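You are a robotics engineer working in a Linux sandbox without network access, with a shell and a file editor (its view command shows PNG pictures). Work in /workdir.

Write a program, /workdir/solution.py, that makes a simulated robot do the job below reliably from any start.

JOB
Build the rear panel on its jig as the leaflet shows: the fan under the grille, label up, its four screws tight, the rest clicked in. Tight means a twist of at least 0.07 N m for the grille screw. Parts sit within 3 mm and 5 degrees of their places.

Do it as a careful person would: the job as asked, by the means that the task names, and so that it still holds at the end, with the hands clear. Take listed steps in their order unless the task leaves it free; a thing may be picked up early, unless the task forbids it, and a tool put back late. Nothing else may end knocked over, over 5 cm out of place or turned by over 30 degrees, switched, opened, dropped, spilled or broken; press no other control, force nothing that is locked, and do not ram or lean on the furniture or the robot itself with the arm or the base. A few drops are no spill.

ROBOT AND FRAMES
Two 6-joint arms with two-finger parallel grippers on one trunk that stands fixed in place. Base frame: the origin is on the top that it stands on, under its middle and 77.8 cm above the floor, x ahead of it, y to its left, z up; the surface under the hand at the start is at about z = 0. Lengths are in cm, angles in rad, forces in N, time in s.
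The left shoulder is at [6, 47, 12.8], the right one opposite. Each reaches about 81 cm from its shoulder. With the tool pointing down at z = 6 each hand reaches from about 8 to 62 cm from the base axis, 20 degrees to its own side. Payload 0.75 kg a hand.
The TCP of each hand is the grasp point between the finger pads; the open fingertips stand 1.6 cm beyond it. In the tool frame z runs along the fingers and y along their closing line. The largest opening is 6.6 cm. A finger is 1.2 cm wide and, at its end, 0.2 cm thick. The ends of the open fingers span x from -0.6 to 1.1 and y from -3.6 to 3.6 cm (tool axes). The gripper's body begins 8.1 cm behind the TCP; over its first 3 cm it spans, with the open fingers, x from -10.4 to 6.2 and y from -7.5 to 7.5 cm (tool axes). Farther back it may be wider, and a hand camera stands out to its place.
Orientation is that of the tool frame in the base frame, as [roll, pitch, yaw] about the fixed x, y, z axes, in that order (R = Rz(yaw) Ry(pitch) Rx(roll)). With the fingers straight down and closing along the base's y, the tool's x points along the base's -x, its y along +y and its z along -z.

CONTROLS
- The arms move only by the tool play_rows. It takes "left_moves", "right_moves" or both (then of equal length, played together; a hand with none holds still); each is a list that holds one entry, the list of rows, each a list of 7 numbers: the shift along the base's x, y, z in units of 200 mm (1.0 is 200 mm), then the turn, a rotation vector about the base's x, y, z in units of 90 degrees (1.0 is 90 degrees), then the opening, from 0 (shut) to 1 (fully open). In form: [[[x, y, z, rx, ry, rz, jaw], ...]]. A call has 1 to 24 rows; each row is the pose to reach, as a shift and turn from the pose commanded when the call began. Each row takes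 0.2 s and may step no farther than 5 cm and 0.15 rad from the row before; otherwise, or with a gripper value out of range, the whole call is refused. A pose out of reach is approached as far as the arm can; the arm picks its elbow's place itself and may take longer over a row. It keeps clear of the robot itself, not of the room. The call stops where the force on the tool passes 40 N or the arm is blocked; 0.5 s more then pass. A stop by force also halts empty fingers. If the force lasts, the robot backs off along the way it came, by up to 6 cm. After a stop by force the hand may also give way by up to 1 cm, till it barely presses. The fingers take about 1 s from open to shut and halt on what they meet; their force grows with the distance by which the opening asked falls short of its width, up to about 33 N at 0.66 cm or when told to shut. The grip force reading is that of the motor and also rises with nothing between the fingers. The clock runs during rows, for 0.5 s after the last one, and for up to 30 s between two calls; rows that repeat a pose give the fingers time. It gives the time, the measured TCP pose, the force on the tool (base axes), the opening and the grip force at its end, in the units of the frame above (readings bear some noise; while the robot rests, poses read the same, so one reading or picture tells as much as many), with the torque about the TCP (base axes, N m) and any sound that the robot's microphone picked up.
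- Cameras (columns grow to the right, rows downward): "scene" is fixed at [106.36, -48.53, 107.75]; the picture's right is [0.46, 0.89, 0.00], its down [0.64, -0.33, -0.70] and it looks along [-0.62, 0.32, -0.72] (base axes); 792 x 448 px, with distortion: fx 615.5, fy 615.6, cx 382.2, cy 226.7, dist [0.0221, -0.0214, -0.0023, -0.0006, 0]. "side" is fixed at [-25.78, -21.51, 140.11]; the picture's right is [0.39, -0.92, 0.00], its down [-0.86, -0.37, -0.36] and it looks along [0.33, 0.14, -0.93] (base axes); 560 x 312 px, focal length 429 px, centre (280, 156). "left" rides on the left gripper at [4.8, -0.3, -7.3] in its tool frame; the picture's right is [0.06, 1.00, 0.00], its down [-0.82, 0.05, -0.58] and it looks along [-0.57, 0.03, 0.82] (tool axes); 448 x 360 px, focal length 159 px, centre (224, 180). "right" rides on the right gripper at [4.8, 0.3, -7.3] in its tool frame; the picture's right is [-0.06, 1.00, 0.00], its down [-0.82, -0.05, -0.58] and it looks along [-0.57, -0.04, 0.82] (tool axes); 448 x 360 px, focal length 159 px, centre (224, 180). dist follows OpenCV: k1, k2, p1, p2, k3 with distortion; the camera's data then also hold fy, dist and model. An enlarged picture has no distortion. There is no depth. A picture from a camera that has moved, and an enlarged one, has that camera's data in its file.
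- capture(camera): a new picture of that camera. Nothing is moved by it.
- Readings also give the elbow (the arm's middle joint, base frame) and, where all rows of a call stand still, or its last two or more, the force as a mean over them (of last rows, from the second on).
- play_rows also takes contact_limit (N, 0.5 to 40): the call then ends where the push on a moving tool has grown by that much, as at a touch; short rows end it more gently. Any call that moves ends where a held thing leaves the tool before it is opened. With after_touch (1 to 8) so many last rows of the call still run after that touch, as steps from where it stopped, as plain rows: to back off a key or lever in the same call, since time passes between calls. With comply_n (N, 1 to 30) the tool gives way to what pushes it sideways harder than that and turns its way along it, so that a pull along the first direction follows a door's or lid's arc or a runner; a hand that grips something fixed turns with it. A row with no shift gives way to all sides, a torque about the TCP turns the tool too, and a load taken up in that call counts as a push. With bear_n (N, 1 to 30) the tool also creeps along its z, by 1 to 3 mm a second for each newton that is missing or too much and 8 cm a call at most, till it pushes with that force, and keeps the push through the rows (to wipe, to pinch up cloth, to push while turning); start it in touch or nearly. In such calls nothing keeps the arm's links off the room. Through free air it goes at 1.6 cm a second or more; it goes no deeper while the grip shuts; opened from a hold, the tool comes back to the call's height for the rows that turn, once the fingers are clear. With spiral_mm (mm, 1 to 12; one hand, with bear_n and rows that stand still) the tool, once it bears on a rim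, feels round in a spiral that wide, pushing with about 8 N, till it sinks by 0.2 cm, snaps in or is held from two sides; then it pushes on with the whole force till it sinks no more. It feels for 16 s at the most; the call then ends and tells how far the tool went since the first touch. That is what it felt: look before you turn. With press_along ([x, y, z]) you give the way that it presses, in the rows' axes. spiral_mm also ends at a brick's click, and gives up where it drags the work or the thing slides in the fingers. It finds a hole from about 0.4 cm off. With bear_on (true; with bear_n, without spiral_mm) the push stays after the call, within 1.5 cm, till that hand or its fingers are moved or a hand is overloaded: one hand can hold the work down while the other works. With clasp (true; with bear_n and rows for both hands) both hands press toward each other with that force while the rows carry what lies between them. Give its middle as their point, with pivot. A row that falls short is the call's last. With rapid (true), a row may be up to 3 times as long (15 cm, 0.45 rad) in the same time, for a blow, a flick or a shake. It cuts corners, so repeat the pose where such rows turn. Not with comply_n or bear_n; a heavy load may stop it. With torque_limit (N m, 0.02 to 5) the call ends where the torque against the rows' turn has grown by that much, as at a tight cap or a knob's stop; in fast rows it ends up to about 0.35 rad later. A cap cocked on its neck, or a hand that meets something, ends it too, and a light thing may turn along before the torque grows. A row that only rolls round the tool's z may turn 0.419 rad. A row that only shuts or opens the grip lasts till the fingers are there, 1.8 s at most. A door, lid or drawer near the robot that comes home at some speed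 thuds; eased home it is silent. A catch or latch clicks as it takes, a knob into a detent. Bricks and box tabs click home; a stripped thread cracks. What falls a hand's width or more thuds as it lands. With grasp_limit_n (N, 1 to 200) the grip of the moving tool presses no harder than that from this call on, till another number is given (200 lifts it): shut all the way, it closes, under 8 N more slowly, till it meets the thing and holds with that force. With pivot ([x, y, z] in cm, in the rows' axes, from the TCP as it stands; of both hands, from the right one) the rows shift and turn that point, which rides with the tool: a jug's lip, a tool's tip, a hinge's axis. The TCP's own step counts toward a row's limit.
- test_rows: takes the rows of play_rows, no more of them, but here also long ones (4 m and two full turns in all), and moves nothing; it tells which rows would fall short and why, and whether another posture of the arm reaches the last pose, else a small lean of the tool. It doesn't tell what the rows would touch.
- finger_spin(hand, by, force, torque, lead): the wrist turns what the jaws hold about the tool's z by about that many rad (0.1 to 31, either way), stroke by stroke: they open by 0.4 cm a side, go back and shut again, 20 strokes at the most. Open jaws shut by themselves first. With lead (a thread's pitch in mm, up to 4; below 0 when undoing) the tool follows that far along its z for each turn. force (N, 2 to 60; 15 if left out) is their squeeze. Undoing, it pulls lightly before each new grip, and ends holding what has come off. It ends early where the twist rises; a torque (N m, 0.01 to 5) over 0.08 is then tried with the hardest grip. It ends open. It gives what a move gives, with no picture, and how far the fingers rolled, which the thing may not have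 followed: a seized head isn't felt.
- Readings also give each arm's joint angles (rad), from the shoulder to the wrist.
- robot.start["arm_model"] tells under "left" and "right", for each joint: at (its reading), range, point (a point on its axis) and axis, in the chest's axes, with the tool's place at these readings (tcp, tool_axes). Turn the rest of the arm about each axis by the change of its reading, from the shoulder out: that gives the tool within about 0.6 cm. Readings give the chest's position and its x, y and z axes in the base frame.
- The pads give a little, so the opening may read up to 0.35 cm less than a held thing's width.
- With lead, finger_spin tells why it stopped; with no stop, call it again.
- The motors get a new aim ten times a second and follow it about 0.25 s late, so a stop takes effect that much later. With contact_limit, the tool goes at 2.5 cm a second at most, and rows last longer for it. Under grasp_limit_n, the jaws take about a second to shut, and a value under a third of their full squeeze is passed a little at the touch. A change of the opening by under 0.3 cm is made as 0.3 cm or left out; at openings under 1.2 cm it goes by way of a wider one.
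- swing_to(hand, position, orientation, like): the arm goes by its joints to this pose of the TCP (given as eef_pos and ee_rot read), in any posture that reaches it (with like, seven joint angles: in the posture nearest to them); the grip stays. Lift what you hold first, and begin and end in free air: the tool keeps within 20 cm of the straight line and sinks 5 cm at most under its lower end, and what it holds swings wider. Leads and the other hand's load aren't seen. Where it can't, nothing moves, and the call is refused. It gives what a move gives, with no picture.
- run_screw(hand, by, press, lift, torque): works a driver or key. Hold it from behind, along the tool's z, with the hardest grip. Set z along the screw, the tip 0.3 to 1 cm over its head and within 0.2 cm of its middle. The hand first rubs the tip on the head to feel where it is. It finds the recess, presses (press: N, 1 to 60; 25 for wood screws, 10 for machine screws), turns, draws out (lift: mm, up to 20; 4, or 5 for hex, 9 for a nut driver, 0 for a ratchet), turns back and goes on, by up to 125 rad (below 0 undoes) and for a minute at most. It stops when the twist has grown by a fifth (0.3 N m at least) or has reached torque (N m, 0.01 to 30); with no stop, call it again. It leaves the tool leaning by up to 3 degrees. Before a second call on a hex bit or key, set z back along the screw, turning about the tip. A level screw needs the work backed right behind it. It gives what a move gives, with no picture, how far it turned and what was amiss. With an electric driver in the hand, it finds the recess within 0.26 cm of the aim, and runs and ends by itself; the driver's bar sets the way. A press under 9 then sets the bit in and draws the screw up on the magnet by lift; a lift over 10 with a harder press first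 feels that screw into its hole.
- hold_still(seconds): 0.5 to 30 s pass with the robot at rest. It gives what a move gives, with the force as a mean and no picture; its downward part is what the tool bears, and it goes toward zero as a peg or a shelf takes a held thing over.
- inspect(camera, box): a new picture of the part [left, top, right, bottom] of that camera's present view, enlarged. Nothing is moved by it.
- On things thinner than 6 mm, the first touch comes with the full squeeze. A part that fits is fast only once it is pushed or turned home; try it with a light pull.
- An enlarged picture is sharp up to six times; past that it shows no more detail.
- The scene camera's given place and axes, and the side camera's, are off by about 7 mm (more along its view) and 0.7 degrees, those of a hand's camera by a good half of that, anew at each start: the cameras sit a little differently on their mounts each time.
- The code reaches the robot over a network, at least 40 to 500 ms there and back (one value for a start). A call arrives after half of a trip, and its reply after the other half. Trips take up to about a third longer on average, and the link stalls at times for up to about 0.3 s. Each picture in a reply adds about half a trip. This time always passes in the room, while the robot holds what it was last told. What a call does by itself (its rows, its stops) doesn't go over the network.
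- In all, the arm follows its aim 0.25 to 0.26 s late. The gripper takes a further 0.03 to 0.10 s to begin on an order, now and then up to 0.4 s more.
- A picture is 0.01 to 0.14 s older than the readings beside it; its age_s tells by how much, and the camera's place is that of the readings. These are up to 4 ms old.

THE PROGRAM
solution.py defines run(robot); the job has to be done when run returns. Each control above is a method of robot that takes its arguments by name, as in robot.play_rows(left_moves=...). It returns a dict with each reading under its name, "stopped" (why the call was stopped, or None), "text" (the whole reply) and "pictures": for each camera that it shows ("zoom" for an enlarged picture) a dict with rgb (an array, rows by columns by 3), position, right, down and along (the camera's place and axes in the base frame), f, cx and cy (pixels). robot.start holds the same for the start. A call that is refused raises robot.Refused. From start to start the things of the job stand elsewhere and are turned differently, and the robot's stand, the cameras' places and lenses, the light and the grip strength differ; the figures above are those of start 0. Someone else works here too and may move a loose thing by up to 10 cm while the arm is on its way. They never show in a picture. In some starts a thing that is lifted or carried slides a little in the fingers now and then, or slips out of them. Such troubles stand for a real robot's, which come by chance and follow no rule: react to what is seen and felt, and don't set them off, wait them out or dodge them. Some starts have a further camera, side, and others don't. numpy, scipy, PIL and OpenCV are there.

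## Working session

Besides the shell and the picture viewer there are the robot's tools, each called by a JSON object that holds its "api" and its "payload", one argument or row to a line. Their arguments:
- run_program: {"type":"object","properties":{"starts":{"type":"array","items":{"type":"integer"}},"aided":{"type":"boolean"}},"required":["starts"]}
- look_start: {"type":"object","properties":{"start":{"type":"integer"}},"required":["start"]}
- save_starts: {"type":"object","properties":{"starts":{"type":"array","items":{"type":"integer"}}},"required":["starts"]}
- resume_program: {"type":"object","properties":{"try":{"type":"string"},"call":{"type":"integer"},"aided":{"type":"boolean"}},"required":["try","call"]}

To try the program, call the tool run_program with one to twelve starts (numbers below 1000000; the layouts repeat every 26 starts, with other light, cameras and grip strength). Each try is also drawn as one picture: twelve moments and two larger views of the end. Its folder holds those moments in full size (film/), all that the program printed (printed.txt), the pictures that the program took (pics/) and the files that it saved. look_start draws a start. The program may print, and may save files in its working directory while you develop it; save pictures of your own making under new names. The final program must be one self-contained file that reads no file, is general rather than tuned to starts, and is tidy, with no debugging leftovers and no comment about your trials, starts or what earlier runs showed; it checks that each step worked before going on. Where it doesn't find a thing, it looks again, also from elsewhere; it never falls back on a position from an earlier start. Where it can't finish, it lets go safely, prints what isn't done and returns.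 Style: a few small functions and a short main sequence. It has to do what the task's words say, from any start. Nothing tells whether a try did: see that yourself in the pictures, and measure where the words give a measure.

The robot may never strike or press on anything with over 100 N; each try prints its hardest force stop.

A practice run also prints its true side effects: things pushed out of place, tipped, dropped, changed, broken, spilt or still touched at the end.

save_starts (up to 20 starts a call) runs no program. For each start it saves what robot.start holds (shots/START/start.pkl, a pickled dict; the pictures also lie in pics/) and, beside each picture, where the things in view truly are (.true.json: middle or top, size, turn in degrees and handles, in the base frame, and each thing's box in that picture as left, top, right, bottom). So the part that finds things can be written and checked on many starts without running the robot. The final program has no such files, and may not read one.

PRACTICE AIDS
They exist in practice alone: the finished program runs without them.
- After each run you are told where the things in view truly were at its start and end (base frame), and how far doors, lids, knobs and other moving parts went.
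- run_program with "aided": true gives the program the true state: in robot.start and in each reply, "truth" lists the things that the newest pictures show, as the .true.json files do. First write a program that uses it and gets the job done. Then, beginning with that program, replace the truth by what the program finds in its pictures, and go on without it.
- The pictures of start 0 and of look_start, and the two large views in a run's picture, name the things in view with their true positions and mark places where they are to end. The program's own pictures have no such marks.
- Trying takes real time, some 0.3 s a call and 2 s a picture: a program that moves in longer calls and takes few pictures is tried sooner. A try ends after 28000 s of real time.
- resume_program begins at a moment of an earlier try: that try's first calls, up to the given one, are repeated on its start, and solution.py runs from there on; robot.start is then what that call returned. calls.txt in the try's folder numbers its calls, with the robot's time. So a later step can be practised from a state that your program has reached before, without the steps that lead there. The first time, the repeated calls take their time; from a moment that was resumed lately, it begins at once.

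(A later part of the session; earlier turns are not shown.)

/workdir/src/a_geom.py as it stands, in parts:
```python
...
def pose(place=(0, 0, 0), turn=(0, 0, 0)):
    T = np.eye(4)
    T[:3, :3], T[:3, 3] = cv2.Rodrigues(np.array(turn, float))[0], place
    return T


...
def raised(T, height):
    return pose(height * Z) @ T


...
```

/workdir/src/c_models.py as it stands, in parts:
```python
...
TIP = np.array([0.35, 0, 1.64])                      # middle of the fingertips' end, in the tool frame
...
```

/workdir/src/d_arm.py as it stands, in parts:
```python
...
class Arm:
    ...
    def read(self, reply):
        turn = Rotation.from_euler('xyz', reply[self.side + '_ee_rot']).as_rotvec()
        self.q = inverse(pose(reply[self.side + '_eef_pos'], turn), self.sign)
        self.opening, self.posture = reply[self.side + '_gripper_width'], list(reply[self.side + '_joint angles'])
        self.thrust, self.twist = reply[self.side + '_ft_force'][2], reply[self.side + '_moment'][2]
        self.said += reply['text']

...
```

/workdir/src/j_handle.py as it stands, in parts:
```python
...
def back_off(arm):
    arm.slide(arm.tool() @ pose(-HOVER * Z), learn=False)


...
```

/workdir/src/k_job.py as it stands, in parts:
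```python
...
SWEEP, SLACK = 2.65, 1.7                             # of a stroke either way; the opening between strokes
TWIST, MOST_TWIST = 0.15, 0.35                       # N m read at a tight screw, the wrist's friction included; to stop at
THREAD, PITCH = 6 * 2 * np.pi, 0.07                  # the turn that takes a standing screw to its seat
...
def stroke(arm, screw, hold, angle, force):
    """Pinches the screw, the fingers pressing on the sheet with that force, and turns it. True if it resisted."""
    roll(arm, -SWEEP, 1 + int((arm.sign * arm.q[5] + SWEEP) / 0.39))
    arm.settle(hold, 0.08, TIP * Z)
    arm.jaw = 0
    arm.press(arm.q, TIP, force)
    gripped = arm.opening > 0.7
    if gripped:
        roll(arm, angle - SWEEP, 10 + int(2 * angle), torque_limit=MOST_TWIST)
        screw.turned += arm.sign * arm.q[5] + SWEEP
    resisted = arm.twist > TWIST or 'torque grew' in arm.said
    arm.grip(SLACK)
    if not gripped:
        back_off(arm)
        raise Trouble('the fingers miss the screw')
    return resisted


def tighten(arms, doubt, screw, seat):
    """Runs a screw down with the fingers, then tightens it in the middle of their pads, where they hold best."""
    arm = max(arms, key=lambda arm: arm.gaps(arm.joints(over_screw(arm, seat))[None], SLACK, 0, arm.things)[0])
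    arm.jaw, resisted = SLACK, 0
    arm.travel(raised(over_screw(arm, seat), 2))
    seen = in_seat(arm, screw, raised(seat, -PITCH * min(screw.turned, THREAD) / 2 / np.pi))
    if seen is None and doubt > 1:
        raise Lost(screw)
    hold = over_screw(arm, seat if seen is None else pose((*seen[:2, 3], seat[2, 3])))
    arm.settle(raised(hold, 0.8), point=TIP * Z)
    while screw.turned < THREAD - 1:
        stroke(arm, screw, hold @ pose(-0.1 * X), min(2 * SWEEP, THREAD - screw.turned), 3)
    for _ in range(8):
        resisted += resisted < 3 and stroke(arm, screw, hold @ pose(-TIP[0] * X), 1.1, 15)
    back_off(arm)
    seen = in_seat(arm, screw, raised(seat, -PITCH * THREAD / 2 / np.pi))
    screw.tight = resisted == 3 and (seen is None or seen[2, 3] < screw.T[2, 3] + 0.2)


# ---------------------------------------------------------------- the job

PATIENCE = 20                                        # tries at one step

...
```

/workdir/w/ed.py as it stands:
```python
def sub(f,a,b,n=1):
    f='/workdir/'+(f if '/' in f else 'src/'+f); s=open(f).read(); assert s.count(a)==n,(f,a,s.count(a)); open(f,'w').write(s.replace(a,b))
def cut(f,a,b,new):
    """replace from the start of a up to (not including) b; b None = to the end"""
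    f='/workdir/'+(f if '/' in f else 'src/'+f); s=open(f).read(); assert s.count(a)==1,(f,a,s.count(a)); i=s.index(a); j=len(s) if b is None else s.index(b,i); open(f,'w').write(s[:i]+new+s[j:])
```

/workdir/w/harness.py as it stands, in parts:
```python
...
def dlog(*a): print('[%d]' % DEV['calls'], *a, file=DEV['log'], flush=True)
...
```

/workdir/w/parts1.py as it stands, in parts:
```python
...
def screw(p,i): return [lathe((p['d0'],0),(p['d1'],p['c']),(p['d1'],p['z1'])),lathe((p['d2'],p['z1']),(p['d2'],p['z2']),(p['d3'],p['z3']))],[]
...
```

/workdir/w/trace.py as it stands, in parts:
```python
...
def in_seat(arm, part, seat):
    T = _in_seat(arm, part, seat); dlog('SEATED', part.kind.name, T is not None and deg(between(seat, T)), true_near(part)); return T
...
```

```bash
cd /workdir && cat w/harness.py w/trace.py exp/full.py exp/p5.py w/lg.sh build.sh; cat w/ed.py; cat w/dbg.py
```

```text
# ================================================================ DEV HARNESS (not in the final file)
import pickle, time, os, traceback
from PIL import Image
np.set_printoptions(precision=2, suppress=True, linewidth=200)
DEV = dict(n=0, calls=0, log=open('dev.txt', 'w'), truth={}, views=[], fits=[], replies=[], t0=time.time())
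def dlog(*a): print('[%d]' % DEV['calls'], *a, file=DEV['log'], flush=True)
def say(*a): print('[%d]' % DEV['calls'], *a); dlog(*a)
def extra(text): return ' | '.join(t for t in text.split('\n') if not t.startswith(('left_', 'right_', 'chest', 'time', 'pictures')) and 'joints allow' not in t and 'stops so far' not in t and 'of its own' not in t and t)
class Spy:
    def __init__(s, robot): s.r = robot; s.start = robot.start; s.Refused = robot.Refused; s.take(robot.start)
    def take(s, r):
        if r.get('truth') is not None: DEV['truth'] = r['truth']; note_truth()
        if 'left_ft_force' in r: DEV['force'] = {k: r[k + '_ft_force'] for k in ('left', 'right')}
    def __getattr__(s, name):
        def call(**k):
            DEV['calls'] += 1
            r = getattr(s.r, name)(**k); s.take(r); DEV['last'] = r
            if name not in ('capture', 'inspect', 'test_rows'):
                DEV['replies'].append(dict({k: v for k, v in r.items() if k not in ('pictures', 'text', 'truth')}, call=DEV['calls']))
                side = k.get('hand') or ('left' if 'left_moves' in k else 'right')
                dlog(name, side, {a: (len(b[0]) if a.endswith('moves') else np.round(b, 2).tolist() if not isinstance(b, str) else b) for a, b in k.items()}, 't', r.get('time'), r[side + '_eef_pos'], 'F', r[side + '_ft_force'], 'w', r[side + '_gripper_width'], r[side + '_grasp_force'], r['stopped'] or '', extra(r['text']))
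            elif name == 'test_rows': dlog(name, extra(r['text']))
            return r
        return call
def draw(view, items, tag, k=1):
    im = cv2.resize((255 * (view.rgb / 255.) ** .75).astype(np.uint8), None, fx=k, fy=k)
    for (sh, T), col in zip(items, [(255, 0, 0), (255, 255, 0), (0, 255, 255)] * 20):
        P, _ = sh.visible_edges(view, T, 3); uv = ((view.project(apply(T, P)) + .5) * k).astype(int); im[uv[:, 1], uv[:, 0]] = col
    im = np.ascontiguousarray(im[::-1, ::-1]); cv2.putText(im, '%d %s' % (DEV['calls'], tag), (2, 12), 0, .45, (255, 255, 0), 1)
    os.makedirs('dbg', exist_ok=True); DEV['n'] += 1
    Image.fromarray(im).save('dbg/%04d_%03d_%s.jpg' % (DEV['calls'], DEV['n'] % 1000, tag.split()[0]), quality=92)
def shape_name(sh): return next((k.lower() for k, v in globals().items() if v is sh and k.isupper()), 'x')
_seek = seek
def seek(view, shape, guess, *a, **k):
    f = _seek(view, shape, guess, *a, **k); d = between(guess, f.T); d[3:] *= 57.3
    dlog('fit', shape_name(shape), 'share %.2f' % f.share, 'moved', d, 'at', f.T[:3, 3])
    if DEV.get('quiet'): return f
    DEV['fits'].append(dict(view=len(DEV['views']) - 1, shape=shape_name(shape), guess=guess, args=a, T=f.T, share=f.share, blockers=[(shape_name(s), T) for s, T in view.blockers]))
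    draw(view, [(shape, f.T)], '%s %.2f' % (shape_name(shape), f.share))
    return f
_look = Arm.look
def _look2(s, *a, **k):
    v = _look(s, *a, **k)
    DEV['views'].append(dict(call=DEV['calls'], side=s.side, rgb=v.rgb, f=v.f, cx=v.centre[0] + .5, cy=v.centre[1] + .5, T=v.T, tool=s.tool(), w=s.opening, q=s.q, pic=camera_pose(list(DEV['last']['pictures'].values())[0]), tag=DEV.get('tag'), truth=DEV['truth']))
    return v
Arm.look = _look2
BY_NAME = {k.name: k for k in KINDS}
SHAPES = {k: v for k, v in globals().items() if isinstance(v, Shape)}
def save(tag, arms, things, **more):
    st = dict(call=DEV['calls'], more=more, arms=[{k: (things.index(v) if k == 'load' and v else v) for k, v in vars(a).items() if k not in ('robot', 'things', 'other')} for a in arms],
              things=[{**vars(t), 'kind': t.kind.name, 'shape': None} if isinstance(t, Part) else {**vars(t), 'shape': next((k for k, v in SHAPES.items() if v is t.shape), t.shape.solids)} for t in things])
    pickle.dump(st, open('ck_%s.pkl' % tag, 'wb')); dlog('checkpoint', tag, DEV['calls'])
def restore(robot, run, tag):
    import glob
    st = pickle.load(open(glob.glob('/workdir/runs/%s/ck_%s.pkl' % (run if 'start' in run else run + '_*', tag))[0], 'rb')); DEV['calls'] = st['call']; things = []; arms = []
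    for d in st['things']:
        t = Part(BY_NAME[d['kind']], None) if 'kind' in d else Thing(SHAPES[d['shape']] if isinstance(d['shape'], str) else Shape(d['shape']), None)
        vars(t).update({k: v for k, v in d.items() if k not in ('kind', 'shape') and not (k == 'cover' and 'kind' in d)}); things.append(t)
    things[:3] = robot_things()
    for d in st['arms']:
        a = Arm.__new__(Arm); vars(a).update(d, robot=robot, things=things); a.posture = list(robot.start[a.side + '_joint angles']); a.load = None if d['load'] is None else things[d['load']]; arms.append(a)
    arms[0].other, arms[1].other = arms[::-1]
    DEV['more'] = st['more']
    return arms, things, next(t for t in things if t.shape is JIG)
NAMES = {'exhaust fan': 'fan', 'rear panel': 'panel', 'grille screw': 'screw', 'power inlet': 'inlet', 'snap-in rocker': 'rocker', 'grommet': 'grommet', 'port blank': 'port blank', 'slot blank': 'slot blank'}
def true_part(t):
    k = BY_NAME[NAMES[t['name']]]; R = spin(Z, t['yaw'] + 90 * (k is SLOT_BLANKS)) @ spin(X if k is ROCKERS else Y, t['tilt'])
    return Part(k, pose(t['centre']) @ R @ pose(-k.shape.middle))
def truth(name): return [(t['centre'], t['yaw'], t['tilt']) for t in DEV['truth'] if name in t['name'] and 'yaw' in t]
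def snap(arm, tag, point=None, size=8):
    v = arm.look(apply(arm.tool(), TIP) if point is None else point, size); draw(v, [], tag); return v
def deg(d): return np.r_[d[:3], np.degrees(d[3:])]
_run = run
def run(robot):
    try: experiment(Spy(robot))
    except Exception: print(traceback.format_exc()[-1200:])
    finally:
        pickle.dump(DEV['views'], open('views.pkl', 'wb')); pickle.dump(DEV['replies'], open('replies.pkl', 'wb')); pickle.dump(DEV['fits'], open('fits.pkl', 'wb')); print('real %.0f s, %d calls' % (time.time() - DEV['t0'], DEV['calls']))
def relocate(part, off=(.68, .15, 0)):
    ts = [true_part(t) for t in DEV['truth'] if NAMES.get(t['name']) == part.kind.name and 'yaw' in t]
    part.T = pose(off) @ min(ts, key=lambda t: norm(t.T[:3, 3] - part.T[:3, 3])).T
def force(arm): return DEV['force'][arm.side]
_follow = Arm.follow
def _follow2(s, path, *a, **k):
    q0 = s.q; r = _follow(s, path, *a, **k); m = lambda v: (np.array(v) * 1000).round().astype(int).tolist()
    dlog('   follow want', m(path[-1] - q0), 'miss', m(path[-1] - s.q), 'aim-q', m(inverse(s.aim, s.sign) - s.q), 'tip miss', (between(s.tool() @ pose(TIP), s.tool(path[-1]) @ pose(TIP))[:3]).round(2))
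    return r
Arm.follow = _follow2
def nearest_twin(part, T): return min(T @ part.kind.twins, key=lambda t: norm(between(t, part.T)[3:]))
def said(r): return extra(r['text'])
def of(things, k): return [t for t in things if getattr(t, 'kind', None) is k]

_identify = identify
def identify(view, patch, free, kinds, things):
    DEV['quiet'] = True; r = _identify(view, patch, free, kinds, things); DEV['quiet'] = False
    dlog('identify', '%.2f' % r[0], r[2] and (r[2].name, apply(r[1], r[2].shape.middle), r[1][:3, 2]), 'area', patch.sum())
    if r[2] or patch.sum() > 400:
        v = View(dict(rgb=view.rgb.copy(), f=view.f, cx=view.centre[0] + .5, cy=view.centre[1] + .5), view.T, view.blockers)
        v.rgb[(cv2.dilate(patch, np.ones((3, 3))) - patch) > 0] = (0, 255, 255)
        draw(v, [(r[2].shape, r[1])] if r[2] else [], 'id %s %.2f' % (r[2] and r[2].name, r[0]))
    return r
def note_truth():
    for t in DEV['truth']:
        if t['name'] in NAMES and 'yaw' in t: DEV.setdefault('all', {})[t['name'], tuple(np.round(t['centre']))] = t
def compare(things):
    ts = [true_part(t) for t in DEV.get('all', {}).values()]; ps = [t for t in things if isinstance(t, Part)]; out = []
    pairs = [(p, min([t for t in ts if t.kind is p.kind] or [p], key=lambda t: norm(t.middle() - p.middle()))) for p in ps]
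    off = np.median([p.middle() - t.middle() for p, t in pairs], 0)
    for p, t in pairs:
        d = norm(p.middle() - t.middle() - off); a = min(np.degrees(norm(between(p.T @ w, t.T)[3:])) for w in p.kind.twins)
        if p.kind is SCREWS: a = min(np.degrees(np.arccos(np.clip(p.T[:3, 2] @ (spin(Z, f) @ t.T)[:3, 2], -1, 1))) for f in (0, 90, 180, 270))
        if p.kind is ROCKERS: a = min(a, np.degrees(norm(between(p.T, t.T @ spin(X, -164))[3:])))
        if d > .35 or a > 12: out.append('%s at %s off %.2f cm %.0f deg' % (p.kind.name, p.middle().round(1), d, a))
    return off, out

# ---- dev tracing of the handling
def true_near(part):
    ts = [t for t in DEV['truth'] if NAMES.get(t['name']) == part.kind.name and 'yaw' in t]
    t = min(ts, key=lambda t: norm(t['centre'] - part.middle()), default=None)
    return t and (t['centre'], t['yaw'], t['tilt'])
_plan = plan
def plan(arms, part, goal, direct, doubt):
    t0 = time.process_time(); r = _plan(arms, part, goal, direct, doubt)
    if not r: dlog('PLAN none', part.kind.name, part.middle()); DEV.pop('grip', 0); return r
    arm, g, a, b, final = r; G = part.kind.grips[g]
    lean = lambda T: np.degrees(np.arccos(-(T @ G)[2, 2]))
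    dlog('PLAN', part.kind.name, arm.side, 'from', part.middle().round(1), 'to', b[:3, 3].round(1), 'z %.2f' % b[2, 2], 'final', final, 'lean %.0f %.0f' % (lean(a), lean(b)), 'w', part.kind.widths[g], '%.1f s' % (time.process_time() - t0)); DEV['grip'] = G
    return r
_gauge = gauge
def gauge(arm):
    h = arm.held; _gauge(arm); d = deg(between(arm.tool() @ h, arm.tool() @ arm.held))
    dlog('GAUGE', arm.load.kind.name, 'change', d, 'vs nominal', deg(between(inv(DEV['grip']), arm.held)) if 'grip' in DEV else '', 'w', arm.opening, 'depth %.2f' % apply(inv(arm.camera(arm.q, arm.errors)), arm.load.middle())[2])
_fit_in = fit_in
def fit_in(arm, seat):
    part = arm.load; _fit_in(arm, seat); dlog('FITTED', part.kind.name, part.middle(), true_near(part))
def wrap(name):
    f = globals()[name]
    def g(arm, seat):
        r = f(arm, seat); dlog('ENTER', name, r, deg(between(seat, arm.tool() @ arm.held)), force(arm), 'snap' in arm.said); return r
    globals()[name] = g
for n in ('lay_in', 'click_in', 'stand_in'): wrap(n)
_print = print
def print(*a, **k):
    if k.get('file') is None and not str(a[0]).startswith('['): dlog('PRINT', *a); DEV['troubles'] = DEV.get('troubles', 0) + 1; a = ('[%d]' % DEV['calls'], *a)
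    _print(*a, **k)
_in_seat = in_seat
def in_seat(arm, part, seat):
    T = _in_seat(arm, part, seat); dlog('SEATED', part.kind.name, T is not None and deg(between(seat, T)), true_near(part)); return T
_stroke = stroke
def stroke(arm, screw, hold, angle, force):
    r = _stroke(arm, screw, hold, angle, force); p = DEV['replies'][-2]
    if force > 5 or r: dlog('STROKE', r, 'turned %.2f' % screw.turned, 'w', p[arm.side + '_gripper_width'], 'M', p[arm.side + '_moment'][2], 'Fz', p[arm.side + '_ft_force'][2])
    return r
class Enough(Exception): pass
_pending = pending
def pending(things, mounted):
    for s in _pending(things, mounted):
        if s[0] != DEV.get('step') and 'arms' in DEV:
            if not any(a.load for a in DEV['arms']): save(s[0].replace('fit ', '').replace('tighten screw', 't').replace(' ', ''), DEV['arms'], things)
            dlog('STEP', s[0]); DEV['step'] = s[0]
            if DEV.get('verbose'): say('STEP', s[0])
            if DEV.get('until') and DEV['until'] in s[0]: raise Enough
        DEV['seen'] = DEV.get('seen', []) + [s[0]]
        if DEV.get('troubles', 0) > DEV.get('limit', 8) and 'arms' in DEV: raise Enough
        yield s
_build = build
def build(arms, things, mounted):
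    DEV['arms'] = arms; DEV['tag'] = 'work'
    try: _build(arms, things, mounted)
    finally: DEV.pop('arms'); save('end', arms, things)
def go(robot, run, tag, until=None):
    arms, things, jig = restore(robot, run, tag); DEV['until'] = until
    try: build(arms, things, raised(jig.T, PANEL_LEVEL)); withdraw(arms)
    except Enough: pass
    say('undone', [s[0] for s in _pending(things, raised(jig.T, PANEL_LEVEL))][:3])
def experiment(robot): _run(robot)
def experiment(robot): go(robot, '060_start0', 'sc3')
#!/bin/bash
# lg.sh RUN [pattern] [lo] [hi]: key lines of a run's log
grep -E "${2:-STEP|PLAN|GAUGE|ENTER|FITTED|PRINT|seated|TIGHT|stroke|identify}" /workdir/runs/$1*/dev.txt | awk -F'[][]' -v lo=${3:-0} -v hi=${4:-99999} '$2>=lo && $2<=hi' | sed 's/array//g; s/  */ /g; s/\[ /[/g; s/ \]/]/g' | cut -c1-${W:-200}
#!/bin/bash
# build.sh [experiment.py]: with an experiment adds the dev harness; without makes the final file
cd /workdir
if [ -n "$1" ]; then cat src/[a-z]_*.py w/harness.py w/trace.py $1 > solution.py; else cat src/[a-z]_*.py > solution.py; fi
python -m py_compile solution.py && wc -l solution.py
def sub(f,a,b,n=1):
    f='/workdir/'+(f if '/' in f else 'src/'+f); s=open(f).read(); assert s.count(a)==n,(f,a,s.count(a)); open(f,'w').write(s.replace(a,b))
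def cut(f,a,b,new):
    """replace from the start of a up to (not including) b; b None = to the end"""
    f='/workdir/'+(f if '/' in f else 'src/'+f); s=open(f).read(); assert s.count(a)==1,(f,a,s.count(a)); i=s.index(a); j=len(s) if b is None else s.index(b,i); open(f,'w').write(s[:i]+new+s[j:])
import sys,glob; sys.path.insert(0,'/workdir/w')
from PIL import Image
import numpy as np, cv2
run,cols=sys.argv[1],int(sys.argv[2]); k=float(sys.argv[3]); pat=sys.argv[4] if len(sys.argv)>4 else ''
lo,hi=(int(sys.argv[5]),int(sys.argv[6])) if len(sys.argv)>6 else (0,1e9)
import re
F=[f for f in sorted(glob.glob(f'/workdir/runs/{run}_*/dbg/*.jpg')) if re.search(pat,f.split('/')[-1]) and lo<=int(f.split('/')[-1][:4])<=hi]
ims=[cv2.resize(np.array(Image.open(f)),None,fx=k,fy=k,interpolation=cv2.INTER_AREA) for f in F[:48]]
H=max(i.shape[0] for i in ims);W=max(i.shape[1] for i in ims);o=np.zeros((H*((len(ims)+cols-1)//cols),W*cols,3),np.uint8)
for j,i in enumerate(ims):o[j//cols*H:j//cols*H+i.shape[0],j%cols*W:j%cols*W+i.shape[1]]=i
Image.fromarray(o).save('/workdir/w/m.png');print(len(F))
```

```bash
cd /workdir && python - <<'EOF'
exec(open('/workdir/w/ed.py').read())
sub('k_job.py', "TWIST, MOST_TWIST = 0.15, 0.35  ", "TWIST, MOST_TWIST = 0.10, 0.35  ")
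sub('k_job.py', "and turns it. True if it resisted.", "and turns it. Gives the twist it met.")
sub('k_job.py', "    resisted = arm.twist > TWIST or 'torque grew' in arm.said\n", "    twist = arm.twist\n")
sub('k_job.py', "    return resisted\n", "    return twist\n")
sub('k_job.py', "    arm.jaw, resisted = SLACK, 0\n", "    arm.jaw, twists = SLACK, [0, 0, 0]\n")
cut('k_job.py', "    for _ in range(8):\n        resisted", "\n\n# ---------------------------------------------------------------- the job", '''    while np.mean(twists[-3:]) < TWIST and len(twists) < 10:
        stroke(arm, screw, hold @ pose(-TIP[0] * X), 1.1, 26)
        twists.append(stroke(arm, screw, hold @ pose(-TIP[0] * X), 0.8, 3))
    back_off(arm)
    seen = in_seat(arm, screw, raised(seat, -PITCH * THREAD / 2 / np.pi))
    screw.tight = np.mean(twists[-3:]) >= TWIST and (seen is None or seen[2, 3] < screw.T[2, 3] + 0.2)
''')
sub('w/trace.py', "if force > 5 or r: dlog('STROKE', r, ", "dlog('STROKE', force, '%.2f' % r, ")
sub('w/dbg.py', "runs/{run}_*/dbg", "runs/{run}{\"\" if \"start\" in run else \"_*\"}/dbg") if 0 else None
s=open('w/dbg.py').read().replace("glob.glob(f'/workdir/runs/{run}_*/dbg/*.jpg')","glob.glob('/workdir/runs/'+run+('' if 'start' in run else '_*')+'/dbg/*.jpg')"); open('w/dbg.py','w').write(s)
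s=open('w/lg.sh').read().replace('/workdir/runs/$1*/dev.txt','/workdir/runs/$1_*/dev.txt'); open('w/lg.sh','w').write(s)
EOF
./build.sh exp/full.py; ls runs | tail -3; df -h /workdir | tail -1; du -sh runs
```

```text
1701 solution.py
064_start0
065_start0
066_start0
/dev/vda        252G  4.1G   78G   6% /
2.5G	runs
```

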